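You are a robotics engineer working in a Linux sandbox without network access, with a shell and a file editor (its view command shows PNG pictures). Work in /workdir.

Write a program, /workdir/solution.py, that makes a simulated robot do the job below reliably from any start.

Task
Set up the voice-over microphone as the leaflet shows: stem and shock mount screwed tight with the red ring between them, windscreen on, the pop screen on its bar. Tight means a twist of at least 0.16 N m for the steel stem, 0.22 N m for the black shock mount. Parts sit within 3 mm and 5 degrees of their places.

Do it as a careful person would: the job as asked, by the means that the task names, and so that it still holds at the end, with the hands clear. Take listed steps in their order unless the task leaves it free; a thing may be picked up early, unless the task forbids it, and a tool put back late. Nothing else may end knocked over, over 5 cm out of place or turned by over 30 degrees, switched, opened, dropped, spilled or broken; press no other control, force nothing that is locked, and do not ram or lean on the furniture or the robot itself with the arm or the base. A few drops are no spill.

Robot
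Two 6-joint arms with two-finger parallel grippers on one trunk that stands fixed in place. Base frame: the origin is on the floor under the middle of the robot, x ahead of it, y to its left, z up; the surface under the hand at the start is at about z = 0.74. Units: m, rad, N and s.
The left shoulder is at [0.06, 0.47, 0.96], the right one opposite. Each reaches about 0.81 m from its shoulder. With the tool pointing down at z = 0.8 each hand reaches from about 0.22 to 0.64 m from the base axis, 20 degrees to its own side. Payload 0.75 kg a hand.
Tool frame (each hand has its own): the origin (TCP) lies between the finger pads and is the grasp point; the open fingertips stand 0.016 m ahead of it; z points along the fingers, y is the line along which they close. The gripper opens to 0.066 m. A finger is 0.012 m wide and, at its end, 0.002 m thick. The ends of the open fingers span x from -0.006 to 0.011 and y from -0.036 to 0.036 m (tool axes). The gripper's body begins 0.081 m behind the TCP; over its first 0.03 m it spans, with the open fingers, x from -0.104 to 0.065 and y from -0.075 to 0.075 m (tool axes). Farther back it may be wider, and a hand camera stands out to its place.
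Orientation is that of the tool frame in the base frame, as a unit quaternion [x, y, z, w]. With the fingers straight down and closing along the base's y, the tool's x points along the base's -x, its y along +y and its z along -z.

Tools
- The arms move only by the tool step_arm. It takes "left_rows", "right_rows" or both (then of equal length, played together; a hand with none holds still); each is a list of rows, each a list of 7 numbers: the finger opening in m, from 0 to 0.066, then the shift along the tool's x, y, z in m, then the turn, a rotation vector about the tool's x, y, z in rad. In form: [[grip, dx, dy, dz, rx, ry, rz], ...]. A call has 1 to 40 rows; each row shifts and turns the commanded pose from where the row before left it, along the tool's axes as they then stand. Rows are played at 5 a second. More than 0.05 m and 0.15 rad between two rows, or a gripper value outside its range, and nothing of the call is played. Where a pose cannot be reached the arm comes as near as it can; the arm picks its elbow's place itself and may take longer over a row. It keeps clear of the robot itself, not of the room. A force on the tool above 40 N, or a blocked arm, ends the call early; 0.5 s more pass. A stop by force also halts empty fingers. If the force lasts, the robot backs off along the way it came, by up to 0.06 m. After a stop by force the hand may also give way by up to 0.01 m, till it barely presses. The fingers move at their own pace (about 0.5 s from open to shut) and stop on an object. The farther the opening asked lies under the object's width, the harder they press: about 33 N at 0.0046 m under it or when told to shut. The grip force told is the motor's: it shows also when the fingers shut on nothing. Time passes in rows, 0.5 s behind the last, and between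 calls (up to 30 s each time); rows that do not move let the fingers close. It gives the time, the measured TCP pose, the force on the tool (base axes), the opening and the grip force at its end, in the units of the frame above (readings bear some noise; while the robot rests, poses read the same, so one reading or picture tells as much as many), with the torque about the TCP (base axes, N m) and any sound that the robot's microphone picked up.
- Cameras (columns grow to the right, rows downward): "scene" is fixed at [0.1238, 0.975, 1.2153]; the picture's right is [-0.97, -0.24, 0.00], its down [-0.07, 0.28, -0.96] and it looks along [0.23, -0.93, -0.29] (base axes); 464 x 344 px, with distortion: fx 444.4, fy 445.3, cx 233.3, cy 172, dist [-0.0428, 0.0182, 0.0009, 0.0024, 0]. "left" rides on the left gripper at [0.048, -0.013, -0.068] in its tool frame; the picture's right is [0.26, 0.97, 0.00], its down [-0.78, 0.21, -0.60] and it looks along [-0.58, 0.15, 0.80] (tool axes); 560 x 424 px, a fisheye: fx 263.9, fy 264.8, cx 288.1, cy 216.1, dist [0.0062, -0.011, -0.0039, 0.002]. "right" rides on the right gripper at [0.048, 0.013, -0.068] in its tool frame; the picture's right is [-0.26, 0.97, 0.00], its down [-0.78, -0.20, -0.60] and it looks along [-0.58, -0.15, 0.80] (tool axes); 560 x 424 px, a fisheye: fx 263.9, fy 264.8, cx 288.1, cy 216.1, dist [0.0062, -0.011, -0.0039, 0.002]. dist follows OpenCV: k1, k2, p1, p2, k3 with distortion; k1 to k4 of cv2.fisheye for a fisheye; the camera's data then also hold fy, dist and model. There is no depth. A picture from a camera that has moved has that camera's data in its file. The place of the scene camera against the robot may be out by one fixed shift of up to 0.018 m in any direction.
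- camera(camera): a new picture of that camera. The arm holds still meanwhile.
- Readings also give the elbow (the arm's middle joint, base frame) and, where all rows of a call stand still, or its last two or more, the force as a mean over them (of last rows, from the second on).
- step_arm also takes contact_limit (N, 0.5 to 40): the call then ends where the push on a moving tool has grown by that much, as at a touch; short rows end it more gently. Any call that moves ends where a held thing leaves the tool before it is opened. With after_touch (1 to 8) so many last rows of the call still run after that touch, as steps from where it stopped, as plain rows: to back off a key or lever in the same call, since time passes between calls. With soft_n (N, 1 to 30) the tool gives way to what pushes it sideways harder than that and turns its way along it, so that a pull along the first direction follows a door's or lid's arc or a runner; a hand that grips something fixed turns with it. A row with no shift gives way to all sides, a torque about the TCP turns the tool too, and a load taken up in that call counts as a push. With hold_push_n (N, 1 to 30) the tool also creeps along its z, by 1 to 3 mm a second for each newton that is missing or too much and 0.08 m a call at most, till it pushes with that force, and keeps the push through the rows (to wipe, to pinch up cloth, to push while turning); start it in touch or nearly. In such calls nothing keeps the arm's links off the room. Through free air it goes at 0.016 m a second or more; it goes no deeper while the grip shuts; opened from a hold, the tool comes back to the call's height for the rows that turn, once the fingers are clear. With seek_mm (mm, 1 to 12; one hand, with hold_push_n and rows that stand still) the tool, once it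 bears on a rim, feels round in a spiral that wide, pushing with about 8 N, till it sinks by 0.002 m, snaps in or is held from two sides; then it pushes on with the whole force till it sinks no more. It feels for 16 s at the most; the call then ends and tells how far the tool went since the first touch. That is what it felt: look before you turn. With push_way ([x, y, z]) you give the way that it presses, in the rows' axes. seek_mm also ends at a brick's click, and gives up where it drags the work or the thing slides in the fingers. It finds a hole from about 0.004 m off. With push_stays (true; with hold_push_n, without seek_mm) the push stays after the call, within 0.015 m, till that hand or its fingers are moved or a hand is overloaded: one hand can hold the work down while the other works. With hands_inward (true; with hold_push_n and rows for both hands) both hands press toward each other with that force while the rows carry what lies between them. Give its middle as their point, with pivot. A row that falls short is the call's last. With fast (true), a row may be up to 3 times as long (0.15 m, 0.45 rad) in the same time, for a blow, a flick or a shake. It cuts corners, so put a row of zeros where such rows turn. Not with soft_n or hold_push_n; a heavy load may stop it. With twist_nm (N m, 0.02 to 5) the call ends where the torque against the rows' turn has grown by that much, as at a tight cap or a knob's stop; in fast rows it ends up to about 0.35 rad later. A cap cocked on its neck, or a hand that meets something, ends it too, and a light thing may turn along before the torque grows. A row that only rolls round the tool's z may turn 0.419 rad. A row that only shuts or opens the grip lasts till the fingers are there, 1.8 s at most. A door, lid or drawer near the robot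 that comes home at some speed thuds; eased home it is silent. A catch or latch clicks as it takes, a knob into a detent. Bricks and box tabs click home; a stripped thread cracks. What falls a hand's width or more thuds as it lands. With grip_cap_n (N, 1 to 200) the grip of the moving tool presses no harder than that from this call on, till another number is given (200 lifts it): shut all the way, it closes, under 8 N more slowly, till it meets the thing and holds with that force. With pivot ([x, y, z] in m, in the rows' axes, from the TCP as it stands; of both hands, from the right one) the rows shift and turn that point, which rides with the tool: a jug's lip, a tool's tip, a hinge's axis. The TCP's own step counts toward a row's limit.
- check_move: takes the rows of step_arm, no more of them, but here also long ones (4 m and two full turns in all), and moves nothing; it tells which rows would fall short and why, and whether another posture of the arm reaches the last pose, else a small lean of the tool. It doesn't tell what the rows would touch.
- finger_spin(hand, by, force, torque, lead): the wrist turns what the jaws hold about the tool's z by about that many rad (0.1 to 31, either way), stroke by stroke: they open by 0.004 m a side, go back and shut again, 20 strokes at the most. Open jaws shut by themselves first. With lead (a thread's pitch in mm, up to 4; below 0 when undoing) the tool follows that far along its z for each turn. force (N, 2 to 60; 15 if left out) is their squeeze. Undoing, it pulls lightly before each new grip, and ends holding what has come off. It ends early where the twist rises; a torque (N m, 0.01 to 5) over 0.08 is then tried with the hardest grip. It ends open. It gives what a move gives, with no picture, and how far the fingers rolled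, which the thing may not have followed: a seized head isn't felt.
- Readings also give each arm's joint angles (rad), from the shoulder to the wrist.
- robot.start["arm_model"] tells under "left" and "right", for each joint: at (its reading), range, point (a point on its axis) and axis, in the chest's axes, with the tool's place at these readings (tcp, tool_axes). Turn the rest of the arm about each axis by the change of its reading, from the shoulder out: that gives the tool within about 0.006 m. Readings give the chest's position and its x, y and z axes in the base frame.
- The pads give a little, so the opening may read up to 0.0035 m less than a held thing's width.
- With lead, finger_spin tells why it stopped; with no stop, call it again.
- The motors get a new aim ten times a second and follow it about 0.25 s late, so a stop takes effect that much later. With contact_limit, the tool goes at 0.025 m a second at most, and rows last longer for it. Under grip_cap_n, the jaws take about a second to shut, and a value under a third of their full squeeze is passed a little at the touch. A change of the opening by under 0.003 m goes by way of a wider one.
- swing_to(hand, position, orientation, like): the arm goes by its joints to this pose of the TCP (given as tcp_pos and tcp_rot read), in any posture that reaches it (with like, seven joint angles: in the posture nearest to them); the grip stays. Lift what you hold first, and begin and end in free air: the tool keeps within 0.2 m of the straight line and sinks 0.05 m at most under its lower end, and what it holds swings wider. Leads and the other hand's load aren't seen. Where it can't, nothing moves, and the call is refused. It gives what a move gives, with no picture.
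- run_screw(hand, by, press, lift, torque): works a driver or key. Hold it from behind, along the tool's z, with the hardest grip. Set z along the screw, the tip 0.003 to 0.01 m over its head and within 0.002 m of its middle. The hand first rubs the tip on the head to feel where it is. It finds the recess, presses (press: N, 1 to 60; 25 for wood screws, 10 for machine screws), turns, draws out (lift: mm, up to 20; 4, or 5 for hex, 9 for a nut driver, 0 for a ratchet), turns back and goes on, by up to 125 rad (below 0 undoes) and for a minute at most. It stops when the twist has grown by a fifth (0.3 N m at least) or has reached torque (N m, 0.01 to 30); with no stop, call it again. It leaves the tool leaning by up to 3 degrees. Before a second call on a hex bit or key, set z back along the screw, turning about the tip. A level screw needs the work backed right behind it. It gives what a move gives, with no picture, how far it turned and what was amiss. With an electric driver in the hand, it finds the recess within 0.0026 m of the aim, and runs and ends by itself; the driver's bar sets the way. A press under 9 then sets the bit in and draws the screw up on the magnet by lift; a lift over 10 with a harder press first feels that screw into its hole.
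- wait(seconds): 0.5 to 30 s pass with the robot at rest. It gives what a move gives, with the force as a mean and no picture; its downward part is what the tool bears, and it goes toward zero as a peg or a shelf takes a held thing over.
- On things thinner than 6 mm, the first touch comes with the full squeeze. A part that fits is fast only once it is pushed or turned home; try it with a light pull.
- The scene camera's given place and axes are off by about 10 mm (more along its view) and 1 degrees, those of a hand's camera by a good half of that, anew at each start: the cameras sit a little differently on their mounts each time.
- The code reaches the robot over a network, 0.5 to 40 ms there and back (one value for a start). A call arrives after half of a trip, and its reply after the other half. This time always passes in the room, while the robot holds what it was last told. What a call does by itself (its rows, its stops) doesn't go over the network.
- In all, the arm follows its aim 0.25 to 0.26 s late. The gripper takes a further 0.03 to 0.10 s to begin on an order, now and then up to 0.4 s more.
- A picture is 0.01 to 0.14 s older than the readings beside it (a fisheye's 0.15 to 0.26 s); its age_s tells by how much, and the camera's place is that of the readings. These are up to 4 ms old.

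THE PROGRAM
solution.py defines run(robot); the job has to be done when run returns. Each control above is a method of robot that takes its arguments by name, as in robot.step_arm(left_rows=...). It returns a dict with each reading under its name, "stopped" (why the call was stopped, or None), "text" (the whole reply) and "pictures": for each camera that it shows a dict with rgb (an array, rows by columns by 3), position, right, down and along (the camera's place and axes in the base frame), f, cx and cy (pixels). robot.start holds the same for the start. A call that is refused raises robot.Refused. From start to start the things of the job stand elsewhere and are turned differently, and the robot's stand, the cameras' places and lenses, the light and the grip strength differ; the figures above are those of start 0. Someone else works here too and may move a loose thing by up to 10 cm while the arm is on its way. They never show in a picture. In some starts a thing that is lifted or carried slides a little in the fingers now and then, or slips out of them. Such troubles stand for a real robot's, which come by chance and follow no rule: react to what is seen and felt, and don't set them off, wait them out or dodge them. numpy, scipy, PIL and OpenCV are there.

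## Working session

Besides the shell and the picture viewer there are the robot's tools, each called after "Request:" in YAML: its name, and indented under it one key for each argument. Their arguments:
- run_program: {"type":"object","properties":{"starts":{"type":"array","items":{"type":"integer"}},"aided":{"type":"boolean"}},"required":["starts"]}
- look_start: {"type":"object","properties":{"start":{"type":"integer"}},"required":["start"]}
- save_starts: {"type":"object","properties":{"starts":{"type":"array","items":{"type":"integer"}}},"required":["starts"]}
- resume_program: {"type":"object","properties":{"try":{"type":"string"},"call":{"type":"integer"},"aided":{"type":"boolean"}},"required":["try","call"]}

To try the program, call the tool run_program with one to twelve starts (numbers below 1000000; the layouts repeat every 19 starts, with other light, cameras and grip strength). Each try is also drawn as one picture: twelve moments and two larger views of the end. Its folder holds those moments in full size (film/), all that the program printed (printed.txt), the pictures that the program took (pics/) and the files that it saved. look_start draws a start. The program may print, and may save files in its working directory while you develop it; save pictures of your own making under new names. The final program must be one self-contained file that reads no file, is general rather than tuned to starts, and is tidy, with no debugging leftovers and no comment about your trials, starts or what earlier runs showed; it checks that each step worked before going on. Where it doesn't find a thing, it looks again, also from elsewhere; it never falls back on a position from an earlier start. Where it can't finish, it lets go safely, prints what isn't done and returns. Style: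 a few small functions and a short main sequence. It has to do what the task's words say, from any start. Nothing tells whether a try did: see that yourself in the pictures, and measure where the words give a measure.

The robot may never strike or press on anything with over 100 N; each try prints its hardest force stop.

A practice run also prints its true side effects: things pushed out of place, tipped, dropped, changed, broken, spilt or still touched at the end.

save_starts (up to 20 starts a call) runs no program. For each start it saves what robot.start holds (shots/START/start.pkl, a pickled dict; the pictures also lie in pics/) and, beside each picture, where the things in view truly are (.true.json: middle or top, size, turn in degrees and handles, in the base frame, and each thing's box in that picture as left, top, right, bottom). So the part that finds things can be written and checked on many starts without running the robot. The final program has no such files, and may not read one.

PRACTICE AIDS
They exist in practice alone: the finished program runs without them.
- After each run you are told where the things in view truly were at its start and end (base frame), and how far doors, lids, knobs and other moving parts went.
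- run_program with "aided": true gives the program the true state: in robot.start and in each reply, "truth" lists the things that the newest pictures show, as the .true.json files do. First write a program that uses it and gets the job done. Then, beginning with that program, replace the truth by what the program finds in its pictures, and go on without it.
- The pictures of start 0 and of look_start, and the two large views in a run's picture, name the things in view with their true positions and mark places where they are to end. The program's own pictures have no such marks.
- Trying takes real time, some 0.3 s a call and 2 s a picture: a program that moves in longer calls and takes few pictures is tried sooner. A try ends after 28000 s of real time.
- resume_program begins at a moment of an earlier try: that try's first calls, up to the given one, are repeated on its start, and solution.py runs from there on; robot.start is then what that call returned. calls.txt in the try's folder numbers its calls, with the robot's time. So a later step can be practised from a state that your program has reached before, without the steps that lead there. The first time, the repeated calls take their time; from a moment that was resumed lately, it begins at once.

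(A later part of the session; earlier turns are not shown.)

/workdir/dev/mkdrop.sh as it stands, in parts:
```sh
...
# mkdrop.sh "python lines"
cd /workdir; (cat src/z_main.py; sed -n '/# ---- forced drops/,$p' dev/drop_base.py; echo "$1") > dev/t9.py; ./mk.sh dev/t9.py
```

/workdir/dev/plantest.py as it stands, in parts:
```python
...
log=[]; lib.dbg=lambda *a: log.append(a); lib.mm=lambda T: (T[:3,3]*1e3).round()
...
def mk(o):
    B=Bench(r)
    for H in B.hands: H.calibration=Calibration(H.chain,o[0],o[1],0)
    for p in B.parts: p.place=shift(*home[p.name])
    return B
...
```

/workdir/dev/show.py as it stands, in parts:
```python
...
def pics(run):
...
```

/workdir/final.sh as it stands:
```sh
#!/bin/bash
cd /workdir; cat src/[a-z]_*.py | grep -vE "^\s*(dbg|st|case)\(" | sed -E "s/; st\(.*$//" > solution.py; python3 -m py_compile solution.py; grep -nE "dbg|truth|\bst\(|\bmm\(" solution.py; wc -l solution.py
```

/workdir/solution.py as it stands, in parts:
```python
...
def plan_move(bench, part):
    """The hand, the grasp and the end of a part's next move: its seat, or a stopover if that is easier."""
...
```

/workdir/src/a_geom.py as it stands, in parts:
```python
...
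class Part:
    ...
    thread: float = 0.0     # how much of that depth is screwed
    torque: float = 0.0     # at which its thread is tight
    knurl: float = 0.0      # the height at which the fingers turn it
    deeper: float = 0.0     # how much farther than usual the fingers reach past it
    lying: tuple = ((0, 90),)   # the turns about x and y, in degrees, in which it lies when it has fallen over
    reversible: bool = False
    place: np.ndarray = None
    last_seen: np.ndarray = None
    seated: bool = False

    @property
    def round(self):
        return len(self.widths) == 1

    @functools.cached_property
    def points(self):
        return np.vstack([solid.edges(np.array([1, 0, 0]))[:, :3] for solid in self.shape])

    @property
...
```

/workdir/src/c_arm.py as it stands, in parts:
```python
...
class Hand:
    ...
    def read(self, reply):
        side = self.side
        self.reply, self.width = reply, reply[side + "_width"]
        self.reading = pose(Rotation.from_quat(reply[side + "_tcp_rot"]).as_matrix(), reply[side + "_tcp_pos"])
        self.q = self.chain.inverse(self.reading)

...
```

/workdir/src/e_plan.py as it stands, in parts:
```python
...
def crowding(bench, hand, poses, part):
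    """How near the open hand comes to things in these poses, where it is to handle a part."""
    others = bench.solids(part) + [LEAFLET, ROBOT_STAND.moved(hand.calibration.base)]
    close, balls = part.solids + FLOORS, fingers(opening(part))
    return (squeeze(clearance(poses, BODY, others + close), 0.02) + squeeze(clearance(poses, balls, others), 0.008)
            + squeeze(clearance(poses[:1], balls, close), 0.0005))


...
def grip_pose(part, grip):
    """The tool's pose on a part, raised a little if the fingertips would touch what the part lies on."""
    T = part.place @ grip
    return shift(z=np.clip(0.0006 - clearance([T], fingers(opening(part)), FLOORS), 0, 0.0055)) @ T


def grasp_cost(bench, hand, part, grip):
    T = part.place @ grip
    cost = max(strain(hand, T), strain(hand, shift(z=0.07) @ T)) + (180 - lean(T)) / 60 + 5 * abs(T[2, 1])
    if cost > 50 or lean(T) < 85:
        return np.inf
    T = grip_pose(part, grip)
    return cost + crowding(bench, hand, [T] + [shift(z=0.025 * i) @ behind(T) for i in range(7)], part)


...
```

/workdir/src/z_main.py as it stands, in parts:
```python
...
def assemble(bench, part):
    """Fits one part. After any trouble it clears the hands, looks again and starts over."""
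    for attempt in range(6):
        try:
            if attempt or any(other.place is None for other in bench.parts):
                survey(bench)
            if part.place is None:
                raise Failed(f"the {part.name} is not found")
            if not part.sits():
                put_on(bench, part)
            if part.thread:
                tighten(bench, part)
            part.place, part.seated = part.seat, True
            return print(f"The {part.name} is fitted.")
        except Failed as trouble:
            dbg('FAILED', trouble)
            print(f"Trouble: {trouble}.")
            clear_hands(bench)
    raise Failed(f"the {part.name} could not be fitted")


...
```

View /workdir/runs/037_start421/film.png

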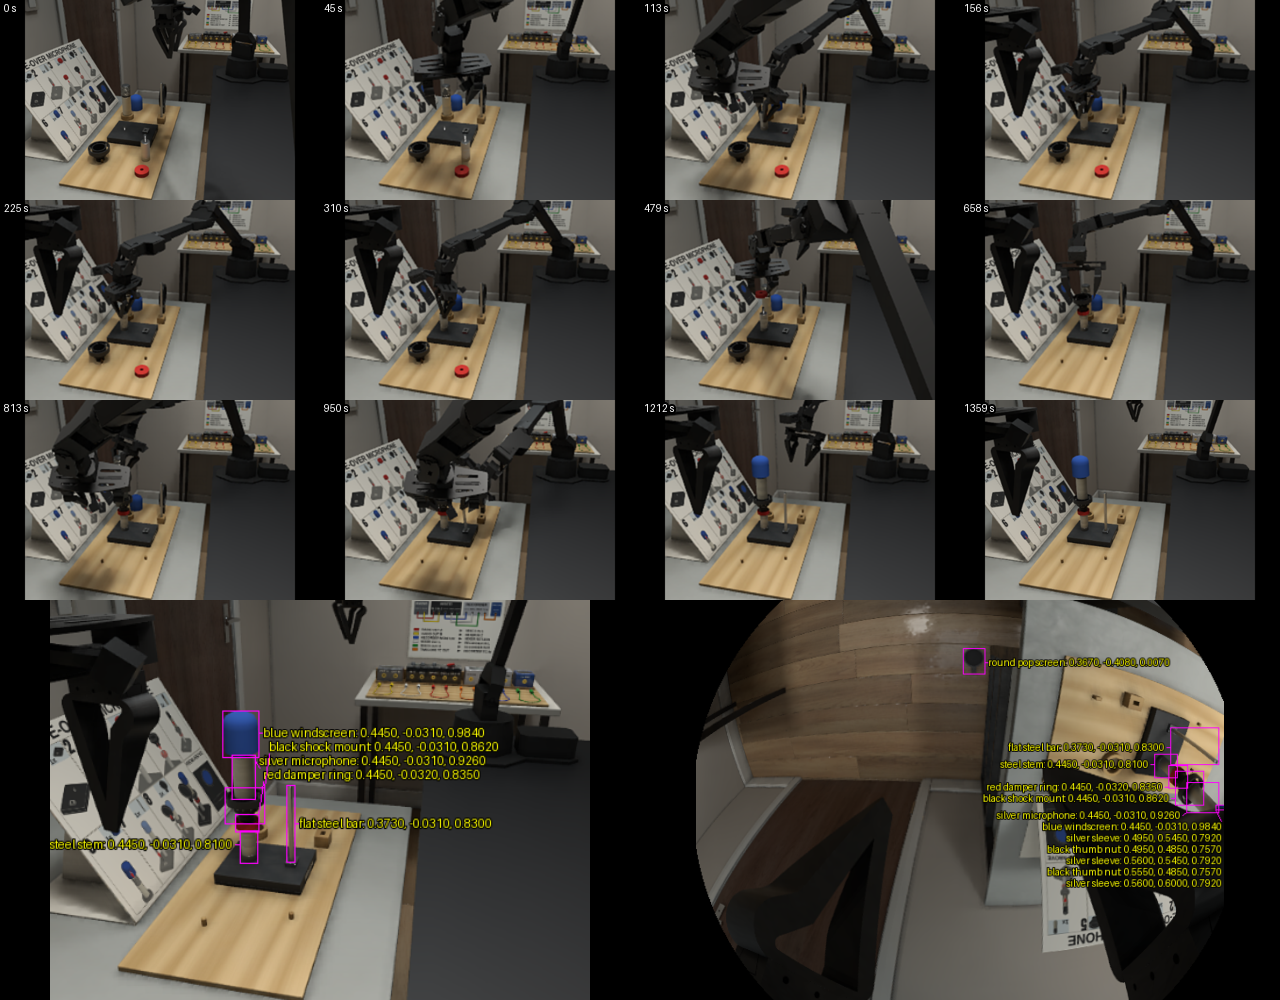

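```bash
cd /workdir; python - <<'E'
import re
def sub(f,a,b):
    s=open(f).read(); assert s.count(a)==1,(f,a); open(f,'w').write(s.replace(a,b))
sub('src/a_geom.py',"    seated: bool = False\n","    seated: bool = False\n    troubles: int = 0\n")
sub('src/e_plan.py','''    T = grip_pose(part, grip)
    return cost + crowding(''','''    if part.troubles > 1:   # so that a grasp that keeps failing is not chosen each time
        cost += bench.random.uniform(0, 0.2 * part.troubles)
    T = grip_pose(part, grip)
    return cost + crowding(''')
sub('src/z_main.py',"    for attempt in range(6):\n","    for part.troubles in range(6):\n")
sub('src/z_main.py',"    for part.troubles in range(6):\n","    while part.troubles < 6:\n")
sub('src/z_main.py',"if attempt or any(","if part.troubles or any(")
sub('src/z_main.py','''            print(f"Trouble: {trouble}.")\n''','''            print(f"Trouble: {trouble}.")\n            part.troubles += 1\n''')
E
cat src/z_main.py | head -24; cat dev/plantest.py; cat dev/lib.py | head -30
```

```text
# ---------------------------------------------------------------- the job

def assemble(bench, part):
    """Fits one part. After any trouble it clears the hands, looks again and starts over."""
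    while part.troubles < 6:
        try:
            if part.troubles or any(other.place is None for other in bench.parts):
                survey(bench)
            if part.place is None:
                raise Failed(f"the {part.name} is not found")
            if not part.sits():
                put_on(bench, part)
            if part.thread:
                tighten(bench, part)
            part.place, part.seated = part.seat, True
            return print(f"The {part.name} is fitted.")
        except Failed as trouble:
            dbg('FAILED', trouble)
            print(f"Trouble: {trouble}.")
            part.troubles += 1
            clear_hands(bench)
    raise Failed(f"the {part.name} could not be fitted")


from lib import *
import lib
log=[]; lib.dbg=lambda *a: log.append(a); lib.mm=lambda T: (T[:3,3]*1e3).round()
r=type('R',(),{})(); r.start=pickle.load(open('../shots/1/start.pkl','rb'))
home={'stem':(-.07,.11),'ring':(-.07,.19),'shock mount':(.045,.15),'microphone':(.06,-.115),'windscreen':(.05,-.195),'bar':(-.07,-.11),'pop screen':(-.06,-.185)}
def mk(o):
    B=Bench(r)
    for H in B.hands: H.calibration=Calibration(H.chain,o[0],o[1],0)
    for p in B.parts: p.place=shift(*home[p.name])
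    return B
def normal(o):
    B=mk(o); out=[]; t0=time.time()
    for p in B.parts:
        try: plan_move(B,p); l=log[-1]; out.append(f"{l[1][:4]} {l[3][0]}{l[4][:2]}{l[2]}".replace(', ',','))
        except Failed as e: out.append(str(e))
        p.place=p.seat
    return f"{o} "+' | '.join(out)+f' {time.time()-t0:.0f}s'
def fallen(o):
    out=[]
    for name,spot,al in (('shock mount',(.04,.128),60),):
        B=mk(o); i=list(home).index(name); part=B.parts[i]; s=''
        for p in B.parts[:i]: p.place=p.seat
        for T in list(rests(part,[(0,al)],30))[:-1]:
            part.place=shift(*spot)@T
            try: plan_move(B,part); s+=f"{log[-1][2]:3.0f}{log[-1][3][0]}{log[-1][4][0]:<2}"
            except Failed: s+='  -   '
        out.append(s)
    return f"{o[0]:.3f} {o[1]:+.2f} "+' | '.join(out)
from multiprocessing import Pool
if __name__=='__main__':
  with Pool(2) as p:
    for o in p.imap(eval(sys.argv[1]),[(x,y) for x in (.365,.465,.515) for y in (-.13,-.08,.02)]): print(o)
import glob,pickle,json,sys,time
for _f in sorted(glob.glob('/workdir/src/[a-y]_*.py')): exec(compile(open(_f).read(),_f,'exec'))
from show import *
np.set_printoptions(linewidth=200,suppress=True)
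def overlay(view,TE,sc=1.5,mask=True):
    im=gam(np.clip(view.rgb[:,:,::-1],0,255))
    if mask: im[cv2.morphologyEx(view.free,cv2.MORPH_GRADIENT,np.ones((2,2)))>0]=(255,0,255)
    im=cv2.resize(im,None,fx=sc,fy=sc,interpolation=cv2.INTER_CUBIC)
    for (T,E),col in zip(TE,[(0,255,0),(0,255,255),(255,255,0),(0,0,255),(255,0,0)]*3):
        for p in view.project(at(T,E[:,:3])): cv2.circle(im,tuple((((p+.5)*sc-.5)*16).astype(int).tolist()),12,col,-1,cv2.LINE_AA,4)
    return im[::-1,::-1].copy()
def toolpose(d,side): return pose(Rotation.from_quat(d[side+'_tcp_rot']).as_matrix(),d[side+'_tcp_pos'])
```

```bash
cd /workdir/dev; cat > plan2.py <<'E'
from plantest import *
for tr in (0,2,3,5):
    B=mk((.365,.02)); out=[]
    for p in B.parts:
        p.troubles=tr
        plan_move(B,p); l=log[-1]; out.append(f"{l[1][:4]} {l[3][0]}{l[4][:2]}{l[2]}".replace(', ',',')); p.place=p.seat
    print(tr,' | '.join(out))
E
OMP_NUM_THREADS=1 python plan2.py; cd ..; ./final.sh; rm -rf keep/src39; cp -r src keep/src39; cp solution.py keep/solution39.py
```

```text
0 stem l[0,-60]0.35 | ring l[10,-45]0.9 | shoc l[10,-45]0.4 | micr r[20,60]1.07 | wind r[30,60]1.62 | bar r[40,0]2.51 | pop  r[50,90]4.46
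2 stem l[0,-60]0.44 | ring l[10,-75]1.0 | shoc l[10,-30]0.81 | micr r[20,45]1.36 | wind r[30,60]2.04 | bar r[40,0]2.54 | pop  r[50,90]4.63
3 stem l[0,-60]0.48 | ring l[10,-75]1.04 | shoc l[10,-30]0.93 | micr r[20,45]1.5 | wind r[30,60]2.19 | bar r[40,0]2.55 | pop  r[50,90]4.72
5 stem l[0,-60]0.57 | ring l[10,-75]1.11 | shoc l[10,-30]1.04 | micr r[20,45]1.71 | wind r[30,60]2.49 | bar r[40,0]2.57 | pop  r[50,90]4.9
1231 solution.py
```

Request:
run_program:
  starts: [424,425,426,427,428,429,430,431,432,433,434,438]

```text
start 424: the program ran to its end; ended at 1027 s after 845 calls; force stops 0; side effects: none; picture: runs/039_start424/film.png
truly, at the start (base frame, m): red damper ring middle [0.395, 0.11, 0.755], turned -90.0 degrees; silver microphone middle [0.525, -0.195, 0.814], turned -90.0 degrees; blue windscreen middle [0.525, -0.293, 0.778], turned 0.0 degrees; flat steel bar middle [0.395, -0.19, 0.824], turned -90.0 degrees; round pop screen middle [0.405, -0.265, 0.806], turned -90.0 degrees; steel stem middle [0.395, 0.03, 0.789], turned -90.0 degrees; black shock mount middle [0.51, 0.07, 0.77], turned -90.0 degrees; microphone foot middle [0.465, -0.08, 0.764], turned -90.0 degrees; microphone parts board middle [0.465, -0.08, 0.755], turned -90.0 degrees
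truly, at the end (base frame, m): red damper ring middle [0.496, -0.079, 0.835], turned -111.0 degrees; silver microphone middle [0.496, -0.08, 0.926], turned -75.0 degrees; blue windscreen middle [0.497, -0.08, 0.984], turned -15.0 degrees; flat steel bar middle [0.424, -0.079, 0.83], turned -91.0 degrees; round pop screen middle [0.424, -0.079, 0.944], turned -91.0 degrees; steel stem middle [0.496, -0.08, 0.81], turned 89.0 degrees; black shock mount middle [0.496, -0.08, 0.862], turned 41.0 degrees; silver sleeve middle [0.545, 0.495, 0.792], turned -90.0 degrees; silver sleeve middle [0.545, 0.55, 0.792], turned -90.0 degrees; black thumb nut middle [0.545, 0.435, 0.757], turned -90.0 degrees; silver sleeve middle [0.61, 0.495, 0.792], turned -90.0 degrees; silver sleeve middle [0.61, 0.55, 0.792], turned -90.0 degrees; black thumb nut middle [0.605, 0.435, 0.757], turned -90.0 degrees; black thumb nut middle [0.665, 0.435, 0.757], turned -90.0 degrees
The stem is fitted.
The ring is fitted.
The shock mount is fitted.
The microphone is fitted.
The windscreen is fitted.
Trouble: the bar is not seen on its seat.
The bar is fitted.
The pop screen is fitted.
The microphone is set up.

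start 425: the program ran to its end; ended at 1036 s after 839 calls; force stops 0; side effects: none; picture: runs/039_start425/film.png
truly, at the start (base frame, m): red damper ring middle [0.295, 0.21, 0.755], turned -90.0 degrees; silver microphone middle [0.425, -0.095, 0.814], turned -90.0 degrees; blue windscreen middle [0.415, -0.175, 0.778], turned -90.0 degrees; flat steel bar middle [0.295, -0.09, 0.824], turned -90.0 degrees; round pop screen middle [0.305, -0.165, 0.806], turned -90.0 degrees; steel stem middle [0.282, 0.142, 0.789], turned -178.0 degrees; black shock mount middle [0.41, 0.17, 0.77], turned -90.0 degrees; microphone foot middle [0.365, 0.02, 0.764], turned -90.0 degrees; microphone parts board middle [0.365, 0.02, 0.755], turned -90.0 degrees; microphone leaflet middle [0.646, -0.027, 0.873], turned -85.0 degrees
truly, at the end (base frame, m): red damper ring middle [0.397, 0.021, 0.835], turned -90.0 degrees; silver microphone middle [0.396, 0.021, 0.926], turned -106.0 degrees; blue windscreen middle [0.397, 0.021, 0.984], turned -105.0 degrees; flat steel bar middle [0.324, 0.021, 0.83], turned -90.0 degrees; round pop screen middle [0.324, 0.021, 0.944], turned -90.0 degrees; steel stem middle [0.396, 0.021, 0.81], turned -3.0 degrees; black shock mount middle [0.396, 0.021, 0.862], turned 72.0 degrees; black thumb nut middle [0.565, 0.535, 0.757], turned -90.0 degrees; white dust filter middle [0.625, 0.585, 0.802], turned -90.0 degrees; black thumb nut middle [0.625, 0.535, 0.757], turned -90.0 degrees
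The stem is fitted.
The ring is fitted.
The shock mount is fitted.
The microphone is fitted.
The windscreen is fitted.
The bar is fitted.
Trouble: the pop screen is not seen on its seat.
The pop screen is fitted.
The microphone is set up.

start 426: the program ran to its end; ended at 1328 s after 1135 calls; force stops 0; side effects: none; picture: runs/039_start426/film.png
truly, at the start (base frame, m): red damper ring middle [0.308, 0.09, 0.755], turned -9.0 degrees; silver microphone middle [0.425, -0.195, 0.814], turned -90.0 degrees; blue windscreen middle [0.434, -0.263, 0.778], turned -70.0 degrees; flat steel bar middle [0.295, -0.19, 0.824], turned -90.0 degrees; round pop screen middle [0.305, -0.265, 0.806], turned -90.0 degrees; steel stem middle [0.31, 0.013, 0.789], turned 96.0 degrees; black shock mount middle [0.41, 0.07, 0.77], turned -90.0 degrees; microphone foot middle [0.365, -0.08, 0.764], turned -90.0 degrees; microphone parts board middle [0.365, -0.08, 0.755], turned -90.0 degrees; microphone leaflet middle [0.651, -0.142, 0.873], turned -92.0 degrees
truly, at the end (base frame, m): red damper ring middle [0.396, -0.078, 0.835], turned -8.0 degrees; silver microphone middle [0.396, -0.078, 0.926], turned -92.0 degrees; blue windscreen middle [0.397, -0.077, 0.984], turned -68.0 degrees; flat steel bar middle [0.324, -0.078, 0.83], turned -90.0 degrees; round pop screen middle [0.323, -0.078, 0.944], turned -90.0 degrees; steel stem middle [0.396, -0.078, 0.81], turned -85.0 degrees; black shock mount middle [0.396, -0.078, 0.862], turned 71.0 degrees
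The stem is fitted.
Trouble: the ring is no longer where it was.
The ring is fitted.
The shock mount is fitted.
Trouble: the microphone is not seen as it should lie in the fingers.
The microphone is fitted.
The windscreen is fitted.
The bar is fitted.
Trouble: the pop screen is not seen on its seat.
The pop screen is fitted.
The microphone is set up.

start 427: the program ran to its end; ended at 919 s after 771 calls; force stops 0; side effects: none; picture: runs/039_start427/film.png
truly, at the start (base frame, m): red damper ring middle [0.401, 0.225, 0.755], turned -75.0 degrees; silver microphone middle [0.525, -0.095, 0.814], turned -90.0 degrees; blue windscreen middle [0.515, -0.175, 0.778], turned -90.0 degrees; flat steel bar middle [0.395, -0.09, 0.824], turned -90.0 degrees; round pop screen middle [0.405, -0.165, 0.806], turned -90.0 degrees; steel stem middle [0.407, 0.114, 0.789], turned 29.0 degrees; black shock mount middle [0.51, 0.17, 0.77], turned -90.0 degrees; microphone foot middle [0.465, 0.02, 0.764], turned -90.0 degrees; microphone parts board middle [0.465, 0.02, 0.755], turned -90.0 degrees; microphone leaflet middle [0.717, -0.027, 0.873], turned -86.0 degrees
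truly, at the end (base frame, m): red damper ring middle [0.499, 0.022, 0.835], turned -24.0 degrees; silver microphone middle [0.499, 0.022, 0.926], turned -124.0 degrees; blue windscreen middle [0.499, 0.022, 0.984], turned -119.0 degrees; flat steel bar middle [0.426, 0.02, 0.83], turned -89.0 degrees; round pop screen middle [0.426, 0.02, 0.944], turned -89.0 degrees; steel stem middle [0.499, 0.021, 0.81], turned -150.0 degrees; black shock mount middle [0.499, 0.021, 0.862], turned 72.0 degrees; black thumb nut middle [0.545, 0.535, 0.757], turned -90.0 degrees; silver sleeve middle [0.61, 0.595, 0.792], turned -90.0 degrees; black thumb nut middle [0.605, 0.535, 0.757], turned -90.0 degrees; silver sleeve middle [0.61, 0.65, 0.792], turned -90.0 degrees
The stem is fitted.
The ring is fitted.
The shock mount is fitted.
The microphone is fitted.
The windscreen is fitted.
The bar is fitted.
The pop screen is fitted.
The microphone is set up.

start 428: the program ran to its end; ended at 996 s after 838 calls; force stops 0; side effects: none; picture: runs/039_start428/film.png
truly, at the start (base frame, m): red damper ring middle [0.445, 0.11, 0.755], turned -90.0 degrees; silver microphone middle [0.575, -0.195, 0.814], turned -90.0 degrees; blue windscreen middle [0.565, -0.275, 0.778], turned -90.0 degrees; flat steel bar middle [0.445, -0.19, 0.824], turned -90.0 degrees; round pop screen middle [0.455, -0.265, 0.806], turned -90.0 degrees; steel stem middle [0.445, 0.03, 0.789], turned -90.0 degrees; black shock mount middle [0.56, 0.07, 0.77], turned -90.0 degrees; microphone foot middle [0.515, -0.08, 0.764], turned -90.0 degrees; microphone parts board middle [0.515, -0.08, 0.755], turned -90.0 degrees
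truly, at the end (base frame, m): red damper ring middle [0.547, -0.081, 0.835], turned -121.0 degrees; silver microphone middle [0.547, -0.081, 0.926], turned -91.0 degrees; blue windscreen middle [0.547, -0.081, 0.984], turned -121.0 degrees; flat steel bar middle [0.474, -0.079, 0.83], turned -92.0 degrees; round pop screen middle [0.474, -0.079, 0.944], turned -91.0 degrees; steel stem middle [0.547, -0.081, 0.81], turned 88.0 degrees; black shock mount middle [0.547, -0.081, 0.862], turned 84.0 degrees; silver sleeve middle [0.595, 0.495, 0.792], turned -90.0 degrees; silver sleeve middle [0.595, 0.55, 0.792], turned -90.0 degrees; black thumb nut middle [0.595, 0.435, 0.757], turned -90.0 degrees; silver sleeve middle [0.66, 0.495, 0.792], turned -90.0 degrees; silver sleeve middle [0.66, 0.55, 0.792], turned -90.0 degrees
The stem is fitted.
The ring is fitted.
The shock mount is fitted.
The microphone is fitted.
The windscreen is fitted.
The bar is fitted.
The pop screen is fitted.
The microphone is set up.

start 429: the program ran to its end; ended at 1067 s after 976 calls; force stops 0; side effects: none; picture: runs/039_start429/film.png
truly, at the start (base frame, m): red damper ring middle [0.305, 0.048, 0.755], turned -118.0 degrees; silver microphone middle [0.425, -0.245, 0.814], turned -90.0 degrees; blue windscreen middle [0.415, -0.325, 0.778], turned -90.0 degrees; flat steel bar middle [0.295, -0.24, 0.824], turned -90.0 degrees; round pop screen middle [0.305, -0.315, 0.806], turned -90.0 degrees; steel stem middle [0.315, -0.034, 0.789], turned -73.0 degrees; black shock mount middle [0.41, 0.02, 0.77], turned -90.0 degrees; microphone foot middle [0.365, -0.13, 0.764], turned -90.0 degrees; microphone parts board middle [0.365, -0.13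, 0.755], turned -90.0 degrees; microphone leaflet middle [0.689, -0.215, 0.873], turned -92.0 degrees; black thumb nut middle [0.445, 0.385, 0.757], turned -90.0 degrees
truly, at the end (base frame, m): red damper ring middle [0.396, -0.129, 0.835], turned -118.0 degrees; silver microphone middle [0.396, -0.128, 0.926], turned -90.0 degrees; blue windscreen middle [0.396, -0.128, 0.984], turned -89.0 degrees; flat steel bar middle [0.323, -0.128, 0.83], turned -90.0 degrees; round pop screen middle [0.324, -0.128, 0.944], turned -90.0 degrees; steel stem middle [0.396, -0.128, 0.81], turned 107.0 degrees; black shock mount middle [0.396, -0.128, 0.862], turned 58.0 degrees; silver sleeve middle [0.51, 0.445, 0.792], turned -90.0 degrees; silver sleeve middle [0.51, 0.5, 0.792], turned -90.0 degrees; black thumb nut middle [0.445, 0.385, 0.757], turned -90.0 degrees; drive parts board middle [0.55, 0.69, 0.752], turned -90.0 degrees; microphone foot middle [0.366, -0.128, 0.764], turned -90.0 degrees
The stem is fitted.
The ring is fitted.
The shock mount is fitted.
The microphone is fitted.
The windscreen is fitted.
The bar is fitted.
The pop screen is fitted.
The microphone is set up.

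start 430: the program ran to its end; ended at 916 s after 743 calls; force stops 0; side effects: none; picture: runs/039_start430/film.png
truly, at the start (base frame, m): red damper ring middle [0.337, 0.129, 0.755], turned -100.0 degrees; silver microphone middle [0.475, -0.195, 0.814], turned -90.0 degrees; blue windscreen middle [0.452, -0.257, 0.778], turned -84.0 degrees; flat steel bar middle [0.345, -0.19, 0.824], turned -90.0 degrees; round pop screen middle [0.355, -0.265, 0.806], turned -90.0 degrees; steel stem middle [0.345, 0.03, 0.789], turned -90.0 degrees; black shock mount middle [0.46, 0.07, 0.77], turned -90.0 degrees; microphone foot middle [0.415, -0.08, 0.764], turned -90.0 degrees; microphone parts board middle [0.415, -0.08, 0.755], turned -90.0 degrees; microphone leaflet middle [0.661, -0.113, 0.873], turned -87.0 degrees
truly, at the end (base frame, m): red damper ring middle [0.449, -0.077, 0.835], turned -115.0 degrees; silver microphone middle [0.449, -0.077, 0.926], turned -90.0 degrees; blue windscreen middle [0.449, -0.078, 0.984], turned -130.0 degrees; flat steel bar middle [0.376, -0.077, 0.83], turned -90.0 degrees; round pop screen middle [0.376, -0.077, 0.944], turned -90.0 degrees; steel stem middle [0.449, -0.077, 0.81], turned 75.0 degrees; black shock mount middle [0.449, -0.077, 0.862], turned 24.0 degrees; silver sleeve middle [0.495, 0.495, 0.792], turned -90.0 degrees; silver sleeve middle [0.495, 0.55, 0.792], turned -90.0 degrees; silver sleeve middle [0.56, 0.495, 0.792], turned -90.0 degrees; silver sleeve middle [0.56, 0.55, 0.792], turned -90.0 degrees; black thumb nut middle [0.555, 0.435, 0.757], turned -90.0 degrees; white dust filter middle [0.675, 0.485, 0.802], turned -90.0 degrees; black fan cassette middle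 [0.675, 0.545, 0.798], turned -90.0 degrees; black thumb nut middle [0.675, 0.435, 0.757], turned -90.0 degrees
The stem is fitted.
The ring is fitted.
The shock mount is fitted.
The microphone is fitted.
The windscreen is fitted.
The bar is fitted.
The pop screen is fitted.
The microphone is set up.

start 431: the program ran to its end; ended at 1091 s after 966 calls; force stops 0; side effects: none; picture: runs/039_start431/film.png
truly, at the start (base frame, m): red damper ring middle [0.295, 0.16, 0.755], turned -90.0 degrees; silver microphone middle [0.425, -0.145, 0.814], turned -90.0 degrees; blue windscreen middle [0.415, -0.225, 0.778], turned -90.0 degrees; flat steel bar middle [0.295, -0.14, 0.824], turned -90.0 degrees; round pop screen middle [0.305, -0.215, 0.806], turned -90.0 degrees; steel stem middle [0.295, 0.08, 0.789], turned -90.0 degrees; black shock mount middle [0.403, 0.139, 0.77], turned -108.0 degrees; microphone foot middle [0.365, -0.03, 0.764], turned -90.0 degrees; microphone parts board middle [0.365, -0.03, 0.755], turned -90.0 degrees; microphone leaflet middle [0.657, -0.087, 0.873], turned -97.0 degrees
truly, at the end (base frame, m): red damper ring middle [0.398, -0.03, 0.835], turned -42.0 degrees; silver microphone middle [0.398, -0.029, 0.926], turned -91.0 degrees; blue windscreen middle [0.398, -0.029, 0.984], turned -120.0 degrees; flat steel bar middle [0.325, -0.028, 0.83], turned -92.0 degrees; round pop screen middle [0.326, -0.028, 0.944], turned -92.0 degrees; steel stem middle [0.398, -0.029, 0.81], turned 74.0 degrees; black shock mount middle [0.398, -0.029, 0.862], turned 38.0 degrees; white dust filter middle [0.625, 0.535, 0.802], turned -90.0 degrees; black thumb nut middle [0.625, 0.485, 0.757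], turned -90.0 degrees
The stem is fitted.
The ring is fitted.
The shock mount is fitted.
The microphone is fitted.
The windscreen is fitted.
The bar is fitted.
The pop screen is fitted.
The microphone is set up.

start 432: the program ran to its end; ended at 1009 s after 856 calls; force stops 0; side effects: none; picture: runs/039_start432/film.png
truly, at the start (base frame, m): red damper ring middle [0.445, 0.21, 0.755], turned -90.0 degrees; silver microphone middle [0.575, -0.095, 0.814], turned -90.0 degrees; blue windscreen middle [0.576, -0.177, 0.778], turned -63.0 degrees; flat steel bar middle [0.445, -0.09, 0.824], turned -90.0 degrees; round pop screen middle [0.455, -0.165, 0.806], turned -90.0 degrees; steel stem middle [0.445, 0.13, 0.789], turned -90.0 degrees; black shock mount middle [0.568, 0.186, 0.77], turned -23.0 degrees; microphone foot middle [0.515, 0.02, 0.764], turned -90.0 degrees; microphone parts board middle [0.515, 0.02, 0.755], turned -90.0 degrees
truly, at the end (base frame, m): red damper ring middle [0.546, 0.025, 0.835], turned -46.0 degrees; silver microphone middle [0.546, 0.024, 0.926], turned -91.0 degrees; blue windscreen middle [0.547, 0.025, 0.984], turned -95.0 degrees; flat steel bar middle [0.474, 0.023, 0.83], turned -88.0 degrees; round pop screen middle [0.474, 0.023, 0.944], turned -88.0 degrees; steel stem middle [0.546, 0.025, 0.81], turned 122.0 degrees; black shock mount middle [0.546, 0.025, 0.862], turned 166.0 degrees; silver sleeve middle [0.595, 0.595, 0.792], turned -90.0 degrees; silver sleeve middle [0.595, 0.65, 0.792], turned -90.0 degrees; silver sleeve middle [0.66, 0.595, 0.792], turned -90.0 degrees; black thumb nut middle [0.655, 0.535, 0.757], turned -90.0 degrees
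The stem is fitted.
The ring is fitted.
The shock mount is fitted.
The microphone is fitted.
The windscreen is fitted.
The bar is fitted.
The pop screen is fitted.
The microphone is set up.

start 433: the program ran to its end; ended at 930 s after 748 calls; force stops 0; side effects: none; picture: runs/039_start433/film.png
truly, at the start (base frame, m): red damper ring middle [0.295, 0.21, 0.755], turned -90.0 degrees; silver microphone middle [0.425, -0.095, 0.814], turned -90.0 degrees; blue windscreen middle [0.418, -0.166, 0.778], turned -117.0 degrees; flat steel bar middle [0.295, -0.09, 0.824], turned -90.0 degrees; round pop screen middle [0.305, -0.165, 0.806], turned -90.0 degrees; steel stem middle [0.296, 0.146, 0.789], turned 22.0 degrees; black shock mount middle [0.41, 0.17, 0.77], turned -90.0 degrees; microphone foot middle [0.365, 0.02, 0.764], turned -90.0 degrees; microphone parts board middle [0.365, 0.02, 0.755], turned -90.0 degrees; microphone leaflet middle [0.639, -0.03, 0.873], turned -87.0 degrees
truly, at the end (base frame, m): red damper ring middle [0.397, 0.021, 0.835], turned -90.0 degrees; silver microphone middle [0.397, 0.021, 0.926], turned -90.0 degrees; blue windscreen middle [0.398, 0.021, 0.984], turned -147.0 degrees; flat steel bar middle [0.325, 0.02, 0.83], turned -90.0 degrees; round pop screen middle [0.325, 0.021, 0.944], turned -90.0 degrees; steel stem middle [0.397, 0.021, 0.81], turned -173.0 degrees; black shock mount middle [0.397, 0.021, 0.862], turned 59.0 degrees; silver sleeve middle [0.445, 0.595, 0.792], turned -90.0 degrees; silver sleeve middle [0.51, 0.595, 0.792], turned -90.0 degrees; silver sleeve middle [0.445, 0.65, 0.792], turned -90.0 degrees; black thumb nut middle [0.505, 0.535, 0.757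], turned -90.0 degrees; silver sleeve middle [0.51, 0.65, 0.792], turned -90.0 degrees; black thumb nut middle [0.565, 0.535, 0.757], turned -90.0 degrees; white dust filter middle [0.625, 0.585, 0.802], turned -90.0 degrees; black thumb nut middle [0.625, 0.535, 0.757], turned -90.0 degrees; black fan cassette middle [0.625, 0.645, 0.798], turned -90.0 degrees
The stem is fitted.
The ring is fitted.
The shock mount is fitted.
The microphone is fitted.
The windscreen is fitted.
The bar is fitted.
The pop screen is fitted.
The microphone is set up.

start 434: the program ran to its end; ended at 1038 s after 873 calls; force stops 0; side effects: none; picture: runs/039_start434/film.png
truly, at the start (base frame, m): red damper ring middle [0.395, 0.16, 0.755], turned -90.0 degrees; silver microphone middle [0.525, -0.145, 0.814], turned -90.0 degrees; blue windscreen middle [0.513, -0.206, 0.778], turned 170.0 degrees; flat steel bar middle [0.395, -0.14, 0.824], turned -90.0 degrees; round pop screen middle [0.405, -0.215, 0.806], turned -90.0 degrees; steel stem middle [0.395, 0.08, 0.789], turned -90.0 degrees; black shock mount middle [0.51, 0.12, 0.77], turned -90.0 degrees; microphone foot middle [0.465, -0.03, 0.764], turned -90.0 degrees; microphone parts board middle [0.465, -0.03, 0.755], turned -90.0 degrees
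truly, at the end (base frame, m): red damper ring middle [0.495, -0.031, 0.835], turned -61.0 degrees; silver microphone middle [0.496, -0.031, 0.926], turned -91.0 degrees; blue windscreen middle [0.496, -0.03, 0.984], turned 124.0 degrees; flat steel bar middle [0.423, -0.03, 0.83], turned -91.0 degrees; round pop screen middle [0.423, -0.029, 0.944], turned -91.0 degrees; steel stem middle [0.496, -0.031, 0.81], turned 89.0 degrees; black shock mount middle [0.496, -0.031, 0.862], turned 85.0 degrees; silver sleeve middle [0.545, 0.545, 0.792], turned -90.0 degrees; black thumb nut middle [0.545, 0.485, 0.757], turned -90.0 degrees; silver sleeve middle [0.545, 0.6, 0.792], turned -90.0 degrees; silver sleeve middle [0.61, 0.545, 0.792], turned -90.0 degrees; black thumb nut middle [0.605, 0.485, 0.757], turned -90.0 degrees; silver sleeve middle [0.61, 0.6, 0.792], turned -90.0 degrees; black thumb nut middle [0.665, 0.485, 0.757], turned -90.0 degrees
The stem is fitted.
The ring is fitted.
The shock mount is fitted.
The microphone is fitted.
The windscreen is fitted.
Trouble: the bar is no longer where it was.
The bar is fitted.
The pop screen is fitted.
The microphone is set up.

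start 438: the program ran to its end; ended at 1050 s after 817 calls; force stops 0; side effects: none; picture: runs/039_start438/film.png
truly, at the start (base frame, m): red damper ring middle [0.282, 0.179, 0.755], turned 94.0 degrees; silver microphone middle [0.425, -0.095, 0.814], turned -90.0 degrees; blue windscreen middle [0.415, -0.175, 0.778], turned -90.0 degrees; flat steel bar middle [0.295, -0.09, 0.824], turned -90.0 degrees; round pop screen middle [0.305, -0.165, 0.806], turned -90.0 degrees; steel stem middle [0.295, 0.13, 0.789], turned -90.0 degrees; black shock mount middle [0.41, 0.17, 0.77], turned -90.0 degrees; microphone foot middle [0.365, 0.02, 0.764], turned -90.0 degrees; microphone parts board middle [0.365, 0.02, 0.755], turned -90.0 degrees; microphone leaflet middle [0.605, -0.043, 0.873], turned -89.0 degrees; black thumb nut middle [0.445, 0.535, 0.757], turned -90.0 degrees; black thumb nut middle [0.505, 0.535, 0.757], turned -90.0 degrees
truly, at the end (base frame, m): red damper ring middle [0.398, 0.026, 0.835], turned 97.0 degrees; silver microphone middle [0.398, 0.027, 0.926], turned -76.0 degrees; blue windscreen middle [0.398, 0.027, 0.984], turned -104.0 degrees; flat steel bar middle [0.326, 0.023, 0.83], turned -88.0 degrees; round pop screen middle [0.326, 0.022, 0.944], turned -87.0 degrees; steel stem middle [0.398, 0.026, 0.81], turned 35.0 degrees; black shock mount middle [0.398, 0.026, 0.862], turned 61.0 degrees; silver sleeve middle [0.445, 0.595, 0.792], turned -90.0 degrees; black thumb nut middle [0.445, 0.535, 0.757], turned -90.0 degrees; silver sleeve middle [0.445, 0.65, 0.792], turned -90.0 degrees; black thumb nut middle [0.565, 0.535, 0.757], turned -90.0 degrees; white dust filter middle [0.625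, 0.585, 0.802], turned -90.0 degrees; black thumb nut middle [0.625, 0.535, 0.757], turned -90.0 degrees; black fan cassette middle [0.625, 0.645, 0.798], turned -90.0 degrees
The stem is fitted.
The ring is fitted.
The shock mount is fitted.
The microphone is fitted.
Trouble: the windscreen is no longer where it was.
Trouble: the windscreen is no longer where it was.
The windscreen is fitted.
The bar is fitted.
The pop screen is fitted.
The microphone is set up.
```

```bash
cd /workdir; cd dev; python - <<'E'
import show
for r in ('39_438','39_434','39_426'):
    P=show.pics(r)
    print(r,' '.join(f"{i}:{p[0].replace('_left','L').replace('_right','R')}" for i,p in enumerate(P) if i>55))
E
```

```text
39_438 56:491L 57:498L 58:506L 59:513L 60:520L 61:528L 62:575L 63:607L 64:614L 65:619R 66:622R 67:625R 68:632L 69:634R 70:647L 71:649R 72:656L 73:658R 74:663R 75:671L 76:674L 77:677L 78:681R 79:684R 80:688R 81:691R 82:694R 83:697R 84:705L 85:708L 86:711L 87:716R 88:719R 89:722R 90:725R 91:728R 92:731R 93:737L 94:739R 95:753L 96:755R 97:761L 98:763R 99:767R 100:770R 101:773R 102:776R 103:782L 104:785R 105:797L 106:799R 107:806L 108:808R 109:813R 110:816R 111:819R 112:822R 113:826R 114:832L 115:834R 116:850L 117:852R 118:858L 119:860R
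39_434 56:447L 57:453L 58:455R 59:466L 60:468R 61:473L 62:475R 63:479R 64:513R 65:520R 66:527R 67:535R 68:542R 69:549R 70:557R 71:564R 72:571R 73:579R 74:586R 75:617R 76:647R 77:678R 78:689R 79:696R 80:701R 81:704R 82:707R 83:710R 84:716L 85:718R 86:730L 87:732R 88:741L 89:743R 90:747R 91:750R 92:753R 93:756R 94:763L 95:765R 96:781L 97:783R 98:789L 99:791R 100:795R 101:798R 102:807L 103:810L 104:813L 105:817R 106:820R 107:823R 108:827R 109:830R 110:833R 111:839L 112:841R 113:854L 114:856R 115:862L 116:864R 117:870R 118:873R 119:876R 120:879R 121:885L 122:887R 123:903L 124:905R 125:913L 126:915R
39_426 56:667R 57:673L 58:675R 59:679R 60:729R 61:737R 62:744R 63:751R 64:759R 65:766R 66:773R 67:820R 68:852R 69:860R 70:864R 71:867R 72:870R 73:877L 74:879R 75:888L 76:890R 77:893L 78:895R 79:923L 80:926L 81:929L 82:933R 83:936R 84:939R 85:943R 86:946R 87:949R 88:955L 89:957R 90:973L 91:975R 92:981L 93:983R 94:988R 95:991R 96:994R 97:997R 98:1003L 99:1005R 100:1020L 101:1022R 102:1028L 103:1030R 104:1035R 105:1038R 106:1041R 107:1044R 108:1050L 109:1052R 110:1064L 111:1066R 112:1073L 113:1075R 114:1081R 115:1084R 116:1087R 117:1093L 118:1095R 119:1111L 120:1113R 121:1119L 122:1121R 123:1135L 124:1138L 125:1141L 126:1145R 127:1148R 128:1151R 129:1155L 130:1158L 131:1161L 132:1164L 133:1167L 134:1171L 135:1175L 136:1177R 137:1183L 138:1185R
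```

```bash
cd /workdir/dev; python show.py 39_438 "[74,81,82,83,91,92]" 3 1; cp ../pics/v.png ../pics/a.png; python show.py 39_434 "[100,101,109]" 3 1; cp ../pics/v.png ../pics/b.png; python show.py 39_426 "[72,73,74,75,76,77,78,84,85]" 3 1; python - <<'E'
import cv2,numpy as np
cv2.imwrite('/workdir/pics/a.png',np.vstack([cv2.imread('/workdir/pics/a.png'),cv2.imread('/workdir/pics/b.png')]))
E
grep camera ../runs/039_start438/calls.txt | sed -n '72,76p'; grep camera ../runs/039_start434/calls.txt | sed -n '99,103p'
```

```text
602 743.7 s camera
609 750.6 s camera
611 751.7 s camera
615 762.6 s camera
623 775.9 s camera
741 848.8 s camera
743 850.0 s camera
747 860.5 s camera
750 863.1 s camera
758 877.0 s camera
```

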